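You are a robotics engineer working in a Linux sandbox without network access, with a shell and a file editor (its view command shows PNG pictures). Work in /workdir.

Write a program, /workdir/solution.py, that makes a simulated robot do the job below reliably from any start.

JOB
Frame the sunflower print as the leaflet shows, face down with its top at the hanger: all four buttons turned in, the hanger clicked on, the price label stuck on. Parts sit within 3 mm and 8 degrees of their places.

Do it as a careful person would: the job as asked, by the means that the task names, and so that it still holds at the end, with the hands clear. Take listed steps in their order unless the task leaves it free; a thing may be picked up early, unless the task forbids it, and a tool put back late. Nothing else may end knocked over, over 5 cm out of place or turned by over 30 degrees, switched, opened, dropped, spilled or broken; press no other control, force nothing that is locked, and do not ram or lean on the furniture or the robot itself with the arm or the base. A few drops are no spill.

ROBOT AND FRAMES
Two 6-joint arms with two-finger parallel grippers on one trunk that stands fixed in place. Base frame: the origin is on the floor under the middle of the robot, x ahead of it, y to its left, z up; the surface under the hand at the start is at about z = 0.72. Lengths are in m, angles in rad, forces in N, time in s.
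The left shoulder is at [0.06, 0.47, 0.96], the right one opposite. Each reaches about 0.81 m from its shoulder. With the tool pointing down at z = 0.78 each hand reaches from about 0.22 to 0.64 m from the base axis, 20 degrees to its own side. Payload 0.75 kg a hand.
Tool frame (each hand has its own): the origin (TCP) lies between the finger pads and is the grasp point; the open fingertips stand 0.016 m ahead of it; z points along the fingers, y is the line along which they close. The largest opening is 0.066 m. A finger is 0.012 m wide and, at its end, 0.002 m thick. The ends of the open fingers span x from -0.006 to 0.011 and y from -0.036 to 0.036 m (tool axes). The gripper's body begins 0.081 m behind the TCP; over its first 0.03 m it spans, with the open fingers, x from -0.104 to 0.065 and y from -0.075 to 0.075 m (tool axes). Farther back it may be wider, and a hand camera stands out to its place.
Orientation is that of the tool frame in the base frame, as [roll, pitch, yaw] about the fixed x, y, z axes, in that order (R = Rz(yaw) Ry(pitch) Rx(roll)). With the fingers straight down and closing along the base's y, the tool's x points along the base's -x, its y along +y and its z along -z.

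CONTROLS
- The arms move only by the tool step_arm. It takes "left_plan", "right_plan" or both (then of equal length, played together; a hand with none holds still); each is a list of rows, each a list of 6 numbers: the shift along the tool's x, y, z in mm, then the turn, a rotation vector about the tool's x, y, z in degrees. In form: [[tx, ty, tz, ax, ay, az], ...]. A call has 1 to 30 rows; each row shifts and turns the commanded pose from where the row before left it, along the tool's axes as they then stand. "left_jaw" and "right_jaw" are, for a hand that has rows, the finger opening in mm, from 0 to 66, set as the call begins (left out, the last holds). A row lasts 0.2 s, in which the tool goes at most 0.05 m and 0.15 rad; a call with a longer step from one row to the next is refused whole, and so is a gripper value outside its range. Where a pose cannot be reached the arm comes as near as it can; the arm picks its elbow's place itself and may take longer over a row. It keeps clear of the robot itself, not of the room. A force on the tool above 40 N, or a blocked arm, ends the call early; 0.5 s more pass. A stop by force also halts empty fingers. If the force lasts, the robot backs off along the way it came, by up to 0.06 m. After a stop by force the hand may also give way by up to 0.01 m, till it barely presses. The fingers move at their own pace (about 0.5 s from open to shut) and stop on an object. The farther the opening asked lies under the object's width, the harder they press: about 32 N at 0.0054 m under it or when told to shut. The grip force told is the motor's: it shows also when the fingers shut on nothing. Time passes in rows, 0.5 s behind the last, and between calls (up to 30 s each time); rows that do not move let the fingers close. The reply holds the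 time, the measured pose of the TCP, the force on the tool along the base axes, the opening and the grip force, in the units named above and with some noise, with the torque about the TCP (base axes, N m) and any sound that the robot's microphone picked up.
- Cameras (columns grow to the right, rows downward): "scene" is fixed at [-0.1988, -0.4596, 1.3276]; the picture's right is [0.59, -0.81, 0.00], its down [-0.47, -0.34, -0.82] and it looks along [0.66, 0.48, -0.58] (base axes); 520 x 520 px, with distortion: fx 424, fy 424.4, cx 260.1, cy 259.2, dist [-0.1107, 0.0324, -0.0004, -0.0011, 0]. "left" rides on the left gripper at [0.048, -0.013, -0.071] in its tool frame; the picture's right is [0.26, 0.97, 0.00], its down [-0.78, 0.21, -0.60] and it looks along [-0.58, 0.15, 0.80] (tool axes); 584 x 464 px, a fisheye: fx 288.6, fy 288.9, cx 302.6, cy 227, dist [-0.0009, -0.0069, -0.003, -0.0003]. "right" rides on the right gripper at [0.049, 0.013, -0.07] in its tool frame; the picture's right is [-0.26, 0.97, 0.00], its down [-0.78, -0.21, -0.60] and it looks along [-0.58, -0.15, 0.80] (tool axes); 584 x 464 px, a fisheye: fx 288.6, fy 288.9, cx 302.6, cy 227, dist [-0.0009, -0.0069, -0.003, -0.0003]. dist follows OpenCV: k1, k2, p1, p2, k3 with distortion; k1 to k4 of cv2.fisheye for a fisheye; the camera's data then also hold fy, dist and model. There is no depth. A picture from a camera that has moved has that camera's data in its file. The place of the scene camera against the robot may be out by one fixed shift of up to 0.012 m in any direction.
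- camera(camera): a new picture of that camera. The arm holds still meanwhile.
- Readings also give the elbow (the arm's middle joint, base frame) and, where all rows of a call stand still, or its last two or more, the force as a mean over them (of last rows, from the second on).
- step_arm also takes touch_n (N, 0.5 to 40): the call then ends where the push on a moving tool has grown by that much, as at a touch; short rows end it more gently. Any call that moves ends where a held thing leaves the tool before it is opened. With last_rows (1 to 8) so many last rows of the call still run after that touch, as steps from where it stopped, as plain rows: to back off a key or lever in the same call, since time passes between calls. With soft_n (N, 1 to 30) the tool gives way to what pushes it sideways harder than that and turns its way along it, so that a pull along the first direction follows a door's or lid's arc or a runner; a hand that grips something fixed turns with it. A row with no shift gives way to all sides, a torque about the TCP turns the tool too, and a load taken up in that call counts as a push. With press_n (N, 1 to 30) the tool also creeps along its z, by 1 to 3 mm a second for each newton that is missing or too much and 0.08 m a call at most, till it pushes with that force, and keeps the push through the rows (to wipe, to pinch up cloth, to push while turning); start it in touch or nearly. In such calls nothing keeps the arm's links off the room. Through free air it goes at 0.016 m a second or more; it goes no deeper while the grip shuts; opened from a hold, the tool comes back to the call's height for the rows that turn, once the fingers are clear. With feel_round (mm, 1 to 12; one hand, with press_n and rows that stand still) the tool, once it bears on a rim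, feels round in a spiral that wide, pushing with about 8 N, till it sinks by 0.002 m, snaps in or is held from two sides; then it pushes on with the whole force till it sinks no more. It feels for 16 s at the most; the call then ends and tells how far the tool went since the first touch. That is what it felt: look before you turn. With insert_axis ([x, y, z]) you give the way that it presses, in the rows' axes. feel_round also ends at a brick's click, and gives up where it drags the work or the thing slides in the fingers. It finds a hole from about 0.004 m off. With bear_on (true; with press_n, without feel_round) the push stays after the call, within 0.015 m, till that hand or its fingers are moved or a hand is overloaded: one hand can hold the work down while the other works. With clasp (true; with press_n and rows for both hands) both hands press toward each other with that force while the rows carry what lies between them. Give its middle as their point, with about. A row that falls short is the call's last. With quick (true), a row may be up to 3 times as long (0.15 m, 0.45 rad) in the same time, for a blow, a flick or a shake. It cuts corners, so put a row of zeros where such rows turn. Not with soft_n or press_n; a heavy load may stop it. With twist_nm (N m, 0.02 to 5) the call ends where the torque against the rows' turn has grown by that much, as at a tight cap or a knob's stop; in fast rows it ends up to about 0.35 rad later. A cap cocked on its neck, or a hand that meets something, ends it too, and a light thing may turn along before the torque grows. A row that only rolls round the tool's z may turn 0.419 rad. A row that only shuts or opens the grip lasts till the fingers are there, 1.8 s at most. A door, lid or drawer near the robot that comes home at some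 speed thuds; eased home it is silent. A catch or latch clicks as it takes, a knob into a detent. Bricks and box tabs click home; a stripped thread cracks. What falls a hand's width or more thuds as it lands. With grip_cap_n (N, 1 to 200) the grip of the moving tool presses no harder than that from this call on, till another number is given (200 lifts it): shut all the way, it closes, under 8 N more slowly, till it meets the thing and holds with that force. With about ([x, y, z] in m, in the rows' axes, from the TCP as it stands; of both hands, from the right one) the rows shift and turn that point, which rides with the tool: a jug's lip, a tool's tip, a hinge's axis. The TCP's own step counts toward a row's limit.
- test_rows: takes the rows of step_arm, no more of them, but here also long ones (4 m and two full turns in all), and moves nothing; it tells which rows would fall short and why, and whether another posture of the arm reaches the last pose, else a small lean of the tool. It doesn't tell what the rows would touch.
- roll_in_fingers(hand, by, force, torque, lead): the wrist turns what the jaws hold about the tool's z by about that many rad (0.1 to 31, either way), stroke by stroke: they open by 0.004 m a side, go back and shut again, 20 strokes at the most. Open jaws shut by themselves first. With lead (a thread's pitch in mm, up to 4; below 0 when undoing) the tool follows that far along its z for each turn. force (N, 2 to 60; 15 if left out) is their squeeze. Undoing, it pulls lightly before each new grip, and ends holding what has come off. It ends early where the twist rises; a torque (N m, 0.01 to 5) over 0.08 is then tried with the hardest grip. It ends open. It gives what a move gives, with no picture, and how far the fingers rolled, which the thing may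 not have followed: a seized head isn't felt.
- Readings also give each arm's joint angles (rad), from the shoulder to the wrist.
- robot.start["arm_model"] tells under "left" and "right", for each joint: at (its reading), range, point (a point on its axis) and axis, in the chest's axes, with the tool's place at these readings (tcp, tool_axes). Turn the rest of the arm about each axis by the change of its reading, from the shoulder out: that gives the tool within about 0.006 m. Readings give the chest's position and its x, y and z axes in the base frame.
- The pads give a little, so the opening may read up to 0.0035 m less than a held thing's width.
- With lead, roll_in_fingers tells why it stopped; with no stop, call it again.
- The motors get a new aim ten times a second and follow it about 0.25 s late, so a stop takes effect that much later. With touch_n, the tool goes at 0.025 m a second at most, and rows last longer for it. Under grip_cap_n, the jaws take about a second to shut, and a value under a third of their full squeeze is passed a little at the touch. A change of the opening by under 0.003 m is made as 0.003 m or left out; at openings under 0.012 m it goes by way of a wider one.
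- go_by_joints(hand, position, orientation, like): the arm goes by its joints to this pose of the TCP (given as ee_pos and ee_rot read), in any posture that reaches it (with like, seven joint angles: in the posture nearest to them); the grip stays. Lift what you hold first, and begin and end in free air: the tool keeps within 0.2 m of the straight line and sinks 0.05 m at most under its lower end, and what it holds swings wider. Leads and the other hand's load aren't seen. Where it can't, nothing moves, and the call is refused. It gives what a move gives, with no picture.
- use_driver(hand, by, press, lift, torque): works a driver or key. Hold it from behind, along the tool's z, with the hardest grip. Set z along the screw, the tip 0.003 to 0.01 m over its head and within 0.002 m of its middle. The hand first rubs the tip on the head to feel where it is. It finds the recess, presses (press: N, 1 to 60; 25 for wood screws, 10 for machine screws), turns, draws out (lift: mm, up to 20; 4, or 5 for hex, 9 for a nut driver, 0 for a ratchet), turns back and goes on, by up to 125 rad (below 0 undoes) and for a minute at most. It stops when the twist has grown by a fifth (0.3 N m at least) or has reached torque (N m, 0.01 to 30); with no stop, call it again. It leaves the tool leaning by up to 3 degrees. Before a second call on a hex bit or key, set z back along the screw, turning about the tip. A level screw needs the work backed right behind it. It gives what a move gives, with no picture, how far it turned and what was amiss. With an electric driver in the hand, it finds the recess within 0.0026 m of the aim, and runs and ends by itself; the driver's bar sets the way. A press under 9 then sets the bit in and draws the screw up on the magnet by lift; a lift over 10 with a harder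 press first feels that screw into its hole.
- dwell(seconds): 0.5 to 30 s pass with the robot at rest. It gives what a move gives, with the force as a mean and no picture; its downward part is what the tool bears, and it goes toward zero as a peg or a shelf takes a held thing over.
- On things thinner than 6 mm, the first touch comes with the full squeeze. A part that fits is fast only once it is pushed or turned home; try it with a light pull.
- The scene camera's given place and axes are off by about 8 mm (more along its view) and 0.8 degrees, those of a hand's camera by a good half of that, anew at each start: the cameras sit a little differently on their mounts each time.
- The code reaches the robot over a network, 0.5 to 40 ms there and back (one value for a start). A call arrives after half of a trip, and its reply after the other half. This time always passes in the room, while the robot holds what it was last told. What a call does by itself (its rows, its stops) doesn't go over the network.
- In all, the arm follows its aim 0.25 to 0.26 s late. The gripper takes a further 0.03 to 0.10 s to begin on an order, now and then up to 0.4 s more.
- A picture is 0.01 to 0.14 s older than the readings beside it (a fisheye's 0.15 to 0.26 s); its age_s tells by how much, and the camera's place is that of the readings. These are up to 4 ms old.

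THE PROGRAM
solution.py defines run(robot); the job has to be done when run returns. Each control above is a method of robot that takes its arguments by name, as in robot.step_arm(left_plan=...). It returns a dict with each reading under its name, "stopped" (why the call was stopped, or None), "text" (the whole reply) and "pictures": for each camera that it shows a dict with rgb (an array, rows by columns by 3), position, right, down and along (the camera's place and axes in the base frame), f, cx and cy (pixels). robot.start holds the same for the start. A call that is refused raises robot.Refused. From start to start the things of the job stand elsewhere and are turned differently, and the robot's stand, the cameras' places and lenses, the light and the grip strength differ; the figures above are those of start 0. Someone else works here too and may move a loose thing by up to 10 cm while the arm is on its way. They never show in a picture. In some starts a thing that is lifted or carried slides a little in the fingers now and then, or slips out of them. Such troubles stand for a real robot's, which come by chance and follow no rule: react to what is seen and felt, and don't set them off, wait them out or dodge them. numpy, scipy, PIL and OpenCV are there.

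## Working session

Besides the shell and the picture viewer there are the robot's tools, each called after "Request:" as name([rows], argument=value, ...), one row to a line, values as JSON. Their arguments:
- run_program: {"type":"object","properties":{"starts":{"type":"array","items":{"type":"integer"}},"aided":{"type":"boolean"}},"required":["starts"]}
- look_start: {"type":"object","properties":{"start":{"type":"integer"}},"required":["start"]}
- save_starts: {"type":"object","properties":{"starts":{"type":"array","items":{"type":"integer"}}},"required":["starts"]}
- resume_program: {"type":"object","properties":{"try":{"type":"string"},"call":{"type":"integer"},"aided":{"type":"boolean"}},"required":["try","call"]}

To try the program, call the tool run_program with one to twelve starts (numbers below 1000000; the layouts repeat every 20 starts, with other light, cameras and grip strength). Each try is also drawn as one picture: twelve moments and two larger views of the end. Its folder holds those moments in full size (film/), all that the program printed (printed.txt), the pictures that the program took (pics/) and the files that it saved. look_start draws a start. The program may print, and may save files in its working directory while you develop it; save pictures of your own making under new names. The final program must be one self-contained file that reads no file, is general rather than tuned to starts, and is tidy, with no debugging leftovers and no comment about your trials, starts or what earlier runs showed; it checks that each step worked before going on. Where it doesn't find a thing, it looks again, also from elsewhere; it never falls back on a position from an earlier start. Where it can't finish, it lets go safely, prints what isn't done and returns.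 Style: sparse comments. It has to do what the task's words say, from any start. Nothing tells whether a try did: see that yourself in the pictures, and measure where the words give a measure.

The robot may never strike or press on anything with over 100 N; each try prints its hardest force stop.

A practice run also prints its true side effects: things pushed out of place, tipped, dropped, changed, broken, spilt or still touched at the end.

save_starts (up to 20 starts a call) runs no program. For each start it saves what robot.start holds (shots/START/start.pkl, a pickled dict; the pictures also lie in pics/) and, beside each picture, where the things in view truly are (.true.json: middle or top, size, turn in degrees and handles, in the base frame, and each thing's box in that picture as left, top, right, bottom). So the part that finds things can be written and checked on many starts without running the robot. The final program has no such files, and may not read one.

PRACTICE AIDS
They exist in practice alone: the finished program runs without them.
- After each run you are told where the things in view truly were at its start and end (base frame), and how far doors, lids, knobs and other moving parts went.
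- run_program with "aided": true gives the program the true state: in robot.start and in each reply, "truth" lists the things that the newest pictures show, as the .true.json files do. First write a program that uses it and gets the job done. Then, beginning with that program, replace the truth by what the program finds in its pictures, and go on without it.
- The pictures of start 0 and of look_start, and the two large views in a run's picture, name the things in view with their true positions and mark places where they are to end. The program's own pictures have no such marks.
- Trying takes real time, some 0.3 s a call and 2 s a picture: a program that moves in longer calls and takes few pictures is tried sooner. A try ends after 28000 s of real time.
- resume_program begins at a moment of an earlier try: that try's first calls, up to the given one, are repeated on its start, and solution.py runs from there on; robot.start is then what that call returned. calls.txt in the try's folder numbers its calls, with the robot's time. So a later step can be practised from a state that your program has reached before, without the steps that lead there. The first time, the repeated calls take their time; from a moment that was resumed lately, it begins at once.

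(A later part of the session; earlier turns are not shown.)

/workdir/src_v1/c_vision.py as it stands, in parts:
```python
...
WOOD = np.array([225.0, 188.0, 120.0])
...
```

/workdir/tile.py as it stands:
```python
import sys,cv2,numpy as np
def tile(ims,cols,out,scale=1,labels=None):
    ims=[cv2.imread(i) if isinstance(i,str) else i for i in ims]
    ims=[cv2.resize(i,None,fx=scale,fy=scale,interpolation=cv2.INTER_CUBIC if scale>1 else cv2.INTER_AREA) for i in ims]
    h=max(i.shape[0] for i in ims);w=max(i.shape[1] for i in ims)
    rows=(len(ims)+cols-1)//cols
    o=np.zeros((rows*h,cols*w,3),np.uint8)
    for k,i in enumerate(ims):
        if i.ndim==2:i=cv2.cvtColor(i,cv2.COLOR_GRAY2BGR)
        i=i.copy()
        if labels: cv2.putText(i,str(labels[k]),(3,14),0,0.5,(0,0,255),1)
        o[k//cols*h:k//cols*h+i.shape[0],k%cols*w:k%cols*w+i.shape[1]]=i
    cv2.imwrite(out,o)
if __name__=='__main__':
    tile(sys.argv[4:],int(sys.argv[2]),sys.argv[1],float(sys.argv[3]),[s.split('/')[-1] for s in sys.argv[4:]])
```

View /workdir/v/a.png

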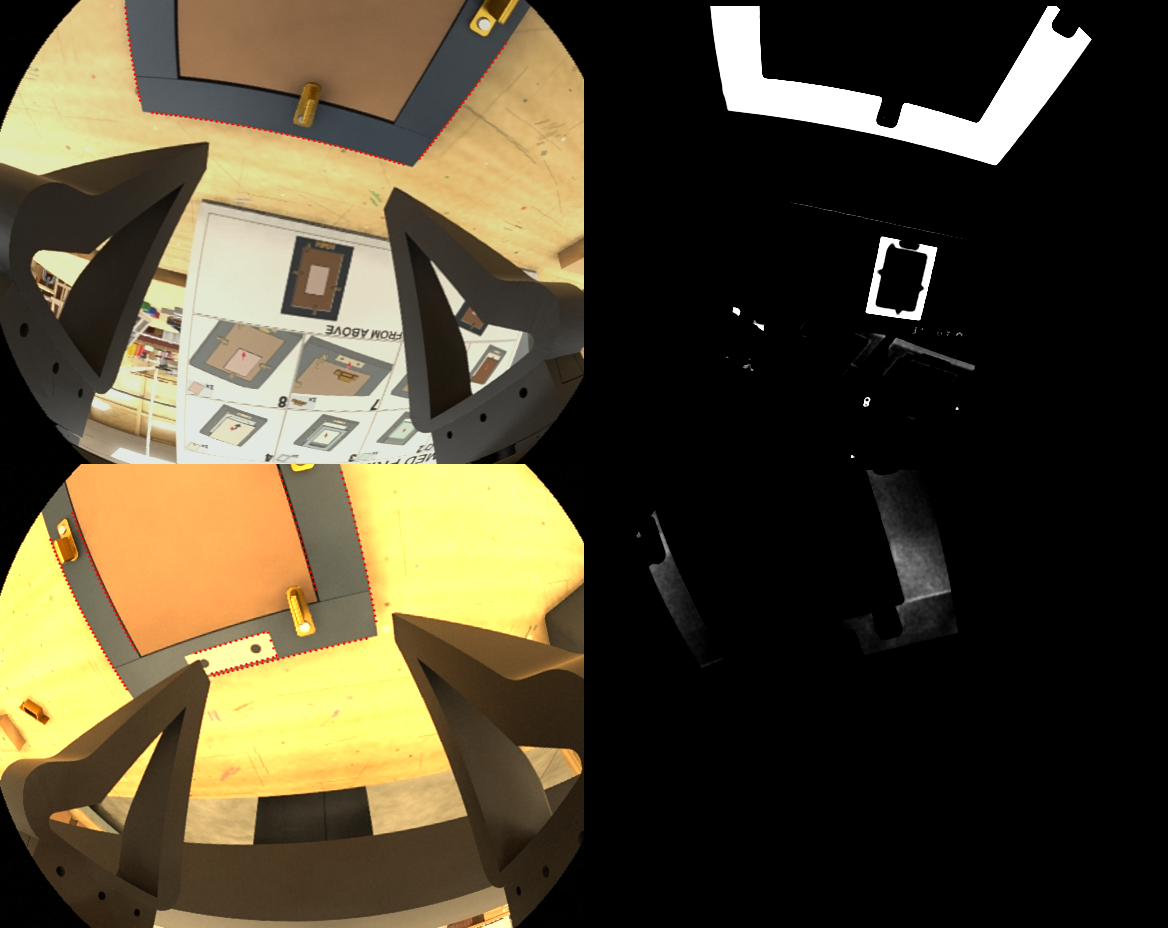

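```bash
cd /workdir && ls runs/051_start1/pics | head -5; ls runs/051_start1/pics | wc -l; python - <<'E'
from lib import *
import os
for run in ('051_start1','051_start6'):
  for side in ('left','right'):
    out=[]
    for f in sorted(glob.glob('/workdir/runs/%s/pics/*_%s.png'%(run,side)))[::3]:
        im=cv2.imread(f)[...,::-1].astype(np.float32); s=cv2.GaussianBlur(im,(0,0),2)+1
        r,g,b=np.moveaxis(np.log(s/WOOD),-1,0)
        wood=(np.abs(r-g)<0.17)&(np.abs(b-g)<0.35)&(s[...,1]>90)
        m=np.median(s[wood],axis=0); sat=(im[wood].max(1)>250).mean()
        ok=wood&(im.max(2)<248); m2=np.median(s[ok],axis=0)
        out.append('%d/%.2f/%.2f/%d%%'%(m[1],m[0]/m[1],m[2]/m[1],100*sat))
    print(run,side,' '.join(out))
E
```

```text
000_left.json
000_left.png
000_right.json
000_right.png
000_scene.json
148
051_start1 left 191/1.22/0.67/28% 191/1.22/0.68/28% 199/1.22/0.67/44% 183/1.22/0.68/16% 169/1.19/0.72/7% 175/1.18/0.73/13% 206/1.22/0.66/53% 204/1.22/0.66/51% 164/1.21/0.71/13% 165/1.21/0.71/19% 187/1.23/0.66/19% 208/1.21/0.66/53%
051_start1 right 175/1.21/0.68/2% 179/1.20/0.66/2% 177/1.19/0.70/14% 169/1.20/0.67/0% 179/1.20/0.66/1% 185/1.20/0.67/9% 145/1.14/0.80/1% 140/1.11/0.83/1% 162/1.20/0.65/0% 169/1.20/0.66/0% 150/1.13/0.79/3% 150/1.11/0.82/5% 155/1.20/0.67/0%
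051_start6 left 207/1.15/0.70/42% 190/1.17/0.68/4% 204/1.14/0.71/39% 181/1.15/0.74/23% 163/1.14/0.74/1% 173/1.17/0.67/11% 204/1.16/0.68/27% 203/1.15/0.71/33% 163/1.16/0.71/13% 174/1.18/0.67/1% 199/1.17/0.67/28% 169/1.15/0.70/12% 172/1.17/0.67/4% 191/1.16/0.71/20% 180/1.17/0.68/11% 182/1.17/0.67/32% 205/1.17/0.68/39% 195/1.18/0.67/17%
051_start6 right 181/1.15/0.68/0% 185/1.16/0.66/0% 164/1.14/0.71/0% 172/1.16/0.66/0% 180/1.15/0.67/0% 164/1.15/0.67/0% 166/1.13/0.70/0% 152/1.12/0.69/0% 165/1.15/0.67/0% 164/1.15/0.67/0% 149/1.14/0.70/0% 145/1.13/0.71/0% 160/1.16/0.66/0% 170/1.16/0.67/0% 137/1.16/0.66/0% 132/1.16/0.66/0% 184/1.16/0.68/10% 106/1.22/0.76/0%
```

```bash
cd /workdir && ls && wc -l src/* dev/* && cat src/a_geom.py src/b_arm.py
```

```text
__pycache__
build.sh
dev
devlib.py
err13.pkl
fake.py
kept.py
lib.py
n.sh
notes.sh
pics
runs
shots
solution.py
src
src_v1
start0
t1.py
t10.py
t11.py
t12.py
t13.py
t14.py
t15.py
t16.py
t17.py
t18.py
t19.py
t2.py
t20.py
t21.py
t22.py
t23.py
t24.py
t25.py
t26.py
t27.py
t28.py
t29.py
t3.py
t4.py
t5.py
t6.py
t7.py
t8.py
t9.py
tile.py
truth.py
v
   133 src/a_geom.py
   324 src/b_arm.py
   251 src/c_vision.py
   245 src/d_things.py
   222 src/e_job.py
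   259 src/f_sheets.py
    62 src/g_buttons.py
   158 src/h_hanger.py
   131 src/i_label.py
    94 dev/base.py
    34 dev/cam.py
    97 dev/dbg.py
    23 dev/e1.py
    38 dev/e2.py
    21 dev/e3.py
    22 dev/e4.py
    48 dev/edge.py
    18 dev/full.py
    13 dev/r1.py
    20 dev/r2.py
    24 dev/r3.py
    11 dev/r4.py
    21 dev/r5.py
     9 dev/r6.py
     8 dev/r7.py
     9 dev/s1.py
    27 dev/s10.py
     5 dev/s11.py
    31 dev/s12.py
    26 dev/s13.py
    10 dev/s14.py
    35 dev/s15.py
    24 dev/s16.py
     8 dev/s17.py
    14 dev/s2.py
    21 dev/s3.py
    14 dev/s4.py
    18 dev/s5.py
    11 dev/s6.py
    18 dev/s7.py
    13 dev/s8.py
    16 dev/s9.py
  2586 total
"""Frame the sunflower print with two arms, guided by the cameras on their hands."""
import itertools

import cv2
import numpy as np
from scipy.sparse.csgraph import dijkstra
from scipy.spatial import cKDTree
from scipy.spatial.transform import Rotation

MM = 0.001
DEG = np.pi / 180
TABLE = 0.72
X, Y, Z = np.eye(3)


class Trouble(Exception):
    """A step did not go as it should."""


# ---------------------------------------------------------------- geometry

def length(v):
    return np.linalg.norm(v, axis=-1)


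def unit(v):
    v = np.asarray(v, float)
    return v / (length(v)[..., None] + 1e-12)


def pose(R=np.eye(3), p=(0, 0, 0)):
    T = np.eye(4)
    T[:3, :3], T[:3, 3] = R, p
    return T


def shift(x=0.0, y=0.0, z=0.0):
    return pose(p=(x, y, z))


def turn(vector):
    return pose(Rotation.from_rotvec(vector).as_matrix())


def flat(x, y, yaw, z=TABLE):
    return shift(x, y, z) @ turn(Z * yaw)


def yaw_of(T):
    return np.arctan2(T[1, 0], T[0, 0])


def wrap(angle):
    return (angle + np.pi) % (2 * np.pi) - np.pi


def facing(z, y, p=(0, 0, 0)):
    z = unit(z)
    x = unit(np.cross(y, z))
    return pose(np.c_[x, np.cross(z, x), z], p)


def heading(azimuth, elevation):
    return np.array([np.cos(azimuth) * np.cos(elevation), np.sin(azimuth) * np.cos(elevation), np.sin(elevation)])


def inv(T):
    return pose(T[:3, :3].T, -T[:3, :3].T @ T[:3, 3])


def apply(T, P):
    return np.asarray(P, float) @ T[:3, :3].T + T[:3, 3]


def nudge(T, step):
    return T @ shift(*step[:3]) @ turn(step[3:])


def change(A, B):
    D = inv(A) @ B
    return np.r_[D[:3, 3], Rotation.from_matrix(D[:3, :3]).as_rotvec()]


def between(poses, step):
    """Poses at even steps along straight lines through the given ones."""
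    way = []
    for a, b in zip(poses, poses[1:]):
        whole = change(a, b)
        n = int(max(length(whole[:3]), 0.15 * length(whole[3:])) / step) + 1
        way += [nudge(a, whole * (k + 1) / n) for k in range(n)]
    return way


def about(point, vector):
    return shift(*point) @ turn(vector) @ shift(*-np.asarray(point))


def adjoint(T):
    R = T[:3, :3]
    return np.block([[R, np.cross(T[:3, 3], R.T).T], [np.zeros((3, 3)), R]])


def spin(axis, angle):
    i, j = (axis + 1) % 3, (axis + 2) % 3
    R = np.zeros(np.shape(angle) + (3, 3))
    R[..., axis, axis] = 1
    R[..., i, i] = R[..., j, j] = np.cos(angle)
    R[..., j, i], R[..., i, j] = np.sin(angle), -np.sin(angle)
    return R


def slab(near, far):
    """Corners of a solid between two sections (z, x0, x1, y0, y1) given in mm."""
    return MM * np.array([[[(x, y, s[0]) for y in s[3:5]] for x in s[1:3]] for s in (near, far)])


def block(x0, x1, y0, y1, z0, z1):
    return slab((z0, x0, x1, y0, y1), (z1, x0, x1, y0, y1))


def skin(solid, step):
    """Points spread over the surface of a solid."""
    counts = [int(np.ceil(length(np.diff(solid, axis=k)).max() / step)) + 1 for k in range(3)]
    weights = [np.linspace((1, 0), (0, 1), n) for n in counts]
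    points = np.einsum('ia,jb,kc,abcx->ijkx', *weights, solid)
    outer = np.ones(counts, bool)
    outer[1:-1, 1:-1, 1:-1] = False
    return points[outer]


def outside(solid, P):
    """How far points lie outside an upright block."""
    return np.maximum(solid[0, 0, 0] - P, P - solid[1, 1, 1]).max(-1)


# ---------------------------------------------------------------- the arms

UPPER, CRANK, FORE, HAND = np.hypot(0.3, 0.06), np.arctan2(0.06, 0.3), 0.3, 0.2
LOWEST = np.array([-2.0, -1.7, 0.6, -2.98, 0.25, -2.98])
HIGHEST = np.array([2.0, 1.15, 2.95, 2.98, 2.12, 2.98])
EFFORT = np.array([1.0, 1.0, 1.0, 0.5, 0.5, 0.3])
PULSE_GAIN = np.array([0.4, 0.8, 0.5, 0.35, 0.35, 0.35])
PULSE_FLOOR = np.array([1.2, 1.3, 1.5, 0.4, 0.4, 0.4])
STIFFNESS = np.array([200.0, 200.0, 250.0, 45.0, 60.0, 10.0])
OPEN = 66 * MM
TIP = MM * np.array([4.0, 0.0, 16.0])

FINGER = [(16, -1.5, 9.5, 0, 2), (-26, -17, 17, 3, 20), (-55, -26, 33, 6, 31), (-81, -26, 33, 6, 42)]
PALM = [block(-32, 32, -75, 75, -115, -81), block(-104, 0, -28, 28, -150, -81),
        block(0, 66, -38, 38, -140, -72), block(-35, 35, -40, 40, -215, -115)]
FOREARM = block(-32, 32, -42, 42, -30, 300)
BLINKERS = [block(-26, 12, 31, 75, -40, 17), block(-26, 12, -75, -31, -40, 17)]
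PEDESTAL = block(-75, 75, -75, 75, -240, 40)
DECK = block(-400, 182, -700, 700, 600, 842)


def hand_solids(gap):
    finger = [slab(a, b) + Y * gap / 2 for a, b in zip(FINGER, FINGER[1:])]
    return finger + [part * (1, -1, 1) for part in finger] + PALM


def lowest(T):
    """Midway between the fingertips' corners that lie lowest in this pose."""
    return TIP - X * 5.5 * MM * np.clip(20 * T[2, 0], -1, 1)


def links(shoulder, q):
    """Place and axes of forearm and hand, for one set of joint angles or for many."""
    q = np.moveaxis(np.asarray(q), -1, 0)
    base = spin(2, q[0])
    elbow = shoulder + UPPER * (base @ spin(1, q[1] + CRANK))[..., 2]
    fore = base @ spin(1, q[1] + q[2])
    hand = fore @ spin(2, q[3]) @ spin(1, q[4]) @ spin(2, q[5])
    return fore, elbow, hand, elbow + FORE * fore[..., 2] + HAND * hand[..., 2]


def forward(shoulder, q):
    return pose(*links(shoulder, q)[2:])


def backward(shoulder, T):
    w = T[:3, 3] - HAND * T[:3, 2] - shoulder
    bend = np.arccos(np.clip((w @ w - UPPER ** 2 - FORE ** 2) / (2 * UPPER * FORE), -1, 1))
    lean = np.arctan2(np.hypot(w[0], w[1]), w[2]) - np.arctan2(FORE * np.sin(bend), UPPER + FORE * np.cos(bend))
    swing = np.arctan2(w[1], w[0])
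    M = (spin(2, swing) @ spin(1, lean + bend)).T @ T[:3, :3]
    return np.array([swing, lean - CRANK, bend + CRANK, np.arctan2(M[1, 2], M[0, 2]),
                     np.arccos(np.clip(M[2, 2], -1, 1)), np.arctan2(M[2, 1], -M[2, 0])])


def leeway(q):
    return np.minimum(q - LOWEST, HIGHEST - q).min(-1)


class Arm:
    """One arm. Poses are those of the real fingers: the readings corrected by what the camera has shown."""

    def __init__(self, robot, side, things):
        self.robot, self.side, self.things = robot, side, things
        self.sign = 1 if side == 'left' else -1
        self.shoulder = np.array([0.06, 0.47 * self.sign, 0.96])
        self.offset, self.fingers = np.zeros(6), np.eye(4)
        self.bias, self.floor = np.zeros(6), np.zeros((2, 6))
        self.other = self.load = self.outline = None
        self.gain, self.balanced = np.ones(3), False
        self.jaw, self.sounds = OPEN, ''
        self.read(robot.start)
        self.lens = inv(self.told) @ camera_pose(robot.start['pictures'][side])
        self.mount = self.lens.copy()
        self.aim = self.told

    def read(self, reply):
        side = self.side
        self.told = pose(Rotation.from_euler('xyz', reply[side + '_ee_rot']).as_matrix(), reply[side + '_ee_pos'])
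        self.raw = backward(self.shoulder, self.told)
        self.gap = reply[side + '_finger_gap']
        self.force = np.array(reply.get(side + '_mean force', reply[side + '_ft_force']))

    @property
    def q(self):
        return self.raw + self.offset

    @property
    def pose(self):
        return self.at(self.q)

    def at(self, q):
        return forward(self.shoulder, q) @ self.fingers

    def joints(self, T):
        return backward(self.shoulder, T @ inv(self.fingers))

    def solids(self):
        fore, elbow = links(self.shoulder, self.q)[:2]
        return [apply(self.pose, part) for part in hand_solids(self.gap)] + [apply(pose(fore, elbow), FOREARM)]

    def clearance(self, Q, skip=(), jaw=None, load=None):
        """Least distance of arm and load from the room and the other arm, for each set of joint angles."""
        fore, elbow, hand, tcp = links(self.shoulder, np.atleast_2d(Q))
        local = [skin(part, 0.025) for part in hand_solids(self.jaw if jaw is None else jaw)]
        thing, grip = load or self.load or (None, None)
        if thing:
            local += [apply(grip, skin(part, 0.025)) for part in thing.solids]
        local = apply(self.fingers, np.concatenate(local))
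        P = np.concatenate([local @ hand.transpose(0, 2, 1) + tcp[:, None],
                            skin(FOREARM, 0.05) @ fore.transpose(0, 2, 1) + elbow[:, None]], 1).astype(np.float32)
        room = P[..., 2].min(1) - TABLE
        blocks = [(t.pose, part) for t in self.things if t.known and t is not thing and t not in skip
                  for part in t.bulk]
        blocks += [(pose(p=arm.shoulder), PEDESTAL) for arm in (self, self.other)] + [(shift(), DECK)]
        for T, part in blocks:
            room = np.minimum(room, outside(part, apply(inv(T), P)).min(1))
        rival = cKDTree(np.concatenate([skin(part, 0.025) for part in self.other.solids()]))
        return np.minimum(room, rival.query(P, distance_upper_bound=0.08)[0].min(1) - 0.015)

    def sync(self):
        """Make the commanded pose a known one."""
        for x, z in ((0, 0), (10, 10), (-10, 10), (20, 30)):
            T = shift(x * MM, 0, z * MM) @ forward(self.shoulder, self.raw - self.drag(self.q)[0])
            try:
                self.hear(self.robot.go_by_joints(hand=self.side, position=T[:3, 3].tolist(),
                                                  orientation=Rotation.from_matrix(T[:3, :3]).as_euler('xyz').tolist()))
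            except self.robot.Refused:
                continue
            self.aim = T
            return
        raise Trouble('the %s arm is stuck' % self.side)

    def hear(self, reply):
        self.read(reply)
        self.other.read(reply)
        self.sounds += ''.join(line for line in reply['text'].splitlines() if line.startswith('heard'))

    def play(self, aims, jaw=None, **options):
        """Send joint aims as rows. Tells whether all of them ran."""
        self.jaw = self.jaw if jaw is None else jaw
        rows, poses = [], [self.aim]
        for q in aims:
            last = poses[-1]
            whole = change(last, forward(self.shoulder, q - self.offset))
            parts = int(max(length(whole[:3]) / 0.048, length(whole[3:]) / 0.145)) + 1
            poses += [nudge(last, whole * (k + 1) / parts) for k in range(parts)]
        for a, b in zip(poses, poses[1:]):
            rows.append((change(a, b) / np.repeat([MM, DEG], 3)).tolist())
        for k in range(0, len(rows), 30):
            reply = self.robot.step_arm(**{self.side + '_plan': rows[k:k + 30], self.side + '_jaw': self.jaw / MM},
                                        **options)
            self.hear(reply)
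            self.aim = poses[min(k + 30, len(rows))]
            if reply['stopped'] or 'out of reach' in reply['text']:
                self.sync()
                return False
        return True

    def drag(self, q):
        """How far the joints sag past their aims at these angles, and how far friction holds them back."""
        fore, _, hand, tcp = links(np.zeros(3), q)
        reach, lever = length((tcp - 0.1 * hand[:, 2])[:2]), np.cross(hand[:, 2], -Z)
        sag = [-1.4, 60 * reach - 2, 3, 10 * lever @ fore[:, 2], 6 * lever @ fore @ spin(2, q[3])[:, 1], 0]
        return MM * np.array(sag) + self.bias, MM * np.array([2.5, 7 + 28 * reach, 6.8, 1.8, 3.3, 2.5])

    def follow(self, path, jaw=None, free=True, **options):
        """Run through joint angles, each aim led by the friction that the joint has to overcome."""
        path = np.array([self.q] + list(path))
        ahead = path[np.minimum(np.arange(1, len(path)) + 1, len(path) - 1)]
        behind = path[np.maximum(np.arange(1, len(path)) - 3, 0)]
        lead = np.tanh((ahead - behind) / (3 * MM))
        sag, friction = np.moveaxis([self.drag(q) for q in path[1:]], 1, 0)
        aims = path[1:] - sag + friction * lead
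        done = self.play(list(aims) + [aims[-1], path[-1] - sag[-1]], jaw, **options)
        if done and free:
            self.bias += 0.4 * np.clip(self.q - path[-1], -0.012, 0.012) * np.abs(lead[-1])
        return done

    def line(self, goal, step=0.01, jaw=None, **options):
        return self.through(between([self.pose, goal], step), jaw, **options)

    def through(self, poses, jaw=None, **options):
        path = np.array([self.joints(T) for T in poses])
        if leeway(path).min() < -0.07 or np.abs(np.diff([self.q, *path], axis=0)).max() > 0.6:
            raise Trouble('the %s arm cannot follow that line' % self.side)
        return self.follow(path, jaw, **options)

    def jacobian(self, point=TIP):
        q = self.q
        return np.array([apply(self.at(q + 1e-4 * e), point) - apply(self.at(q), point) for e in np.eye(6)]).T / 1e-4

    def strain(self, force):
        """How far the joints' aims must lie past their angles for the fingertips to push with that force."""
        give = force @ self.jacobian() / STIFFNESS
        return give + np.clip(give, -self.drag(self.q)[1], self.drag(self.q)[1])

    def press(self, forces):
        """Push down where the fingertips rest, harder and harder until something snaps."""
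        rest = self.q - self.drag(self.q)[0]
        self.sounds = ''
        for force in forces:
            if not self.play([rest + self.strain(-Z * force)] * 5) or self.sounds:
                break
        self.play([rest] * 2)

    def grip(self, jaw, rows=3):
        self.play([self.q - self.drag(self.q)[0]] * rows, jaw)

    def settle(self, goal, point=TIP, within=0.5 * MM, tries=8):
        """Work a point of the hand onto its place by short pulses, which move a sticking joint a little."""
        for _ in range(tries):
            q, miss = self.q, apply(goal, point) - apply(self.pose, point)
            wrist = (self.joints(goal) - q)[3:]
            wrist[np.abs(wrist) < 6 * MM] = 0
            if length(miss) < within and not wrist.any():
                break
            J = self.jacobian(point)
            want = np.r_[np.linalg.solve(J[:, :3], miss - J[:, 3:] @ wrist), wrist]
            step = np.clip(want, -0.02, 0.02) * (np.abs(want) * length(J.T) > within / 2.5)
            step[3:] = np.clip(wrist, -0.02, 0.02)
            way, (sag, friction) = ((step > 0).astype(int), np.arange(6)), self.drag(q)
            pulse = np.sign(step) * np.maximum(PULSE_FLOOR * friction + self.floor[way], 0) + step / PULSE_GAIN
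            if not self.play([q - sag + pulse, q - sag + step]):
                break
            short = np.abs(step) - (self.q - q) * np.sign(step)
            self.floor[way] = np.clip(self.floor[way] + np.clip(0.5 * short / PULSE_GAIN, -0.004, 0.004), -0.012, 0.012)
        return length(apply(goal, point) - apply(self.pose, point))

    def route(self, goal, margin, skip=()):
        """Corners of a free way in joint space, from a roadmap whose edges are checked on demand."""
        ends = np.array([self.q, goal])
        slack = np.maximum(margin - self.clearance(ends, skip) + 2 * MM, 0)

        def free(a, b):
            Q = np.linspace(a, b, int(length((b - a) * EFFORT) / 0.03) + 3)
            near = np.exp(-length((Q[:, None] - ends) * EFFORT) / 0.15) @ slack
            return (self.clearance(Q, skip) > margin - near).all()

        if free(*ends):
            return ends
        random = np.random.default_rng(0)
        for spread in (0.25, 0.5, 0.9):
            mix = random.uniform(size=(150, 1))
            nodes = mix * ends[0] + (1 - mix) * ends[1] + random.normal(size=(150, 6)) * spread
            nodes = nodes[leeway(nodes) > 0]
            nodes = np.r_[ends, nodes[self.clearance(nodes, skip) > margin + 0.01]]
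            cost = length((nodes[:, None] - nodes) * EFFORT) + 0.1
            cost[0, 1] = cost[1, 0] = np.inf
            sound = set()
            for _ in range(120):
                far, before = dijkstra(cost, indices=1, return_predecessors=True)
                if np.isinf(far[0]):
                    break
                way = [0]
                while way[-1] != 1:
                    way.append(before[way[-1]])
                for a, b in zip(way, way[1:]):
                    if (a, b) not in sound and not free(nodes[a], nodes[b]):
                        cost[a, b] = cost[b, a] = np.inf
                        break
                    sound.add((a, b))
                else:
                    return nodes[way]
        raise Trouble('no free way for the %s arm' % self.side)

    def travel(self, goal, jaw=None, margin=0.02, skip=()):
        self.jaw = self.jaw if jaw is None else jaw
        if leeway(goal) < -0.05:
            raise Trouble('the %s arm cannot reach that far' % self.side)
        for _ in range(2):
            corners = self.route(goal, margin, skip)
            path, pace = [], 0.07 if self.load else 0.1
            for a, b in zip(corners, corners[1:]):
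                n = int(length((b - a) * np.maximum(EFFORT, 0.8)) / pace * 1.25) + 2
                s = np.arange(1, n + 1) / n
                path += list(a + (s - 0.1 * np.sin(2 * np.pi * s))[:, None] * (b - a))
            if self.follow(path) or np.abs(self.q - goal).max() < 0.06:
                return
        raise Trouble('the %s arm was stopped on its way' % self.side)

    def ease(self, poses, skip=(), jaw=None, load=None, margin=0.008):
        """How comfortably the arm passes through these poses; below zero if it cannot."""
        Q = np.array([self.joints(T) for T in poses])
        spare = leeway(Q).min()
        if spare < 0 or np.abs(np.diff(Q, axis=0)).max(initial=0) > 1.5:
            return -1.0
        room = self.clearance(Q, skip, jaw, load).min() - margin
        return min(spare, 0.5) + 15 * min(room, 0.02) if room > 0 else room

    def look(self):
        return View(self, self.robot.camera(camera=self.side)['pictures'][self.side])

    def vantage(self, points, azimuth, elevation, distance, roll=None, skip=(), margin=0.02):
        """Joint angles from which the camera has a free view of some points, as nearly from that direction as can be."""
        camera = inv(self.fingers) @ self.mount
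        sight = inv(facing(SIGHT, Y, camera[:3, 3]))
        points = np.atleast_2d(points)
        middle, wanted, now = points.mean(0), heading(azimuth, elevation), self.q
        rival = cKDTree(np.concatenate([skin(part, 0.025) for part in self.other.solids()]))
        options = []
        for da, de, far in itertools.product((0, -20, 20, -45, 45, -80, 80), (0, -12, 12, -25), (1, 1.25, 1.6)):
            way = heading(azimuth + da * DEG, elevation + de * DEG)
            eye = middle + way * distance * far
            if rival.query(np.linspace(eye, middle + 0.04 * way, 12))[0].min() < 0.02:
                continue
            for angle in np.arange(0, 360, 30) * DEG:
                T = facing(-way, heading(angle, 0), eye) @ sight
                q = self.joints(T)
                if leeway(q) > 0:
                    rays = unit(apply(inv(T @ camera), points))
                    hidden = shadowed(apply(inv(T), points), camera[:3, 3], BLINKERS)
                    hidden |= (rays[:, 2] < 0.6) | (np.abs(rays[:, 1]) > 0.65)
                    cost = 2.5 * length(way - wanted) + 1.5 * (far - 1) + 3 * max(0.25 - leeway(q), 0) + 4 * hidden.mean()
                    cost += 0.15 * length((q - now) * EFFORT) + (0 if roll is None else 0.3 * abs(q[5] - roll))
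                    options.append((cost, q))
        Q = np.array([q for _, q in sorted(options, key=lambda option: option[0])])
        for k in range(0, len(Q), 40):
            free = self.clearance(Q[k:k + 40], skip) > margin
            if free.any():
                return Q[k + free.argmax()]
        raise Trouble('the %s camera finds no place to look from' % self.side)
```

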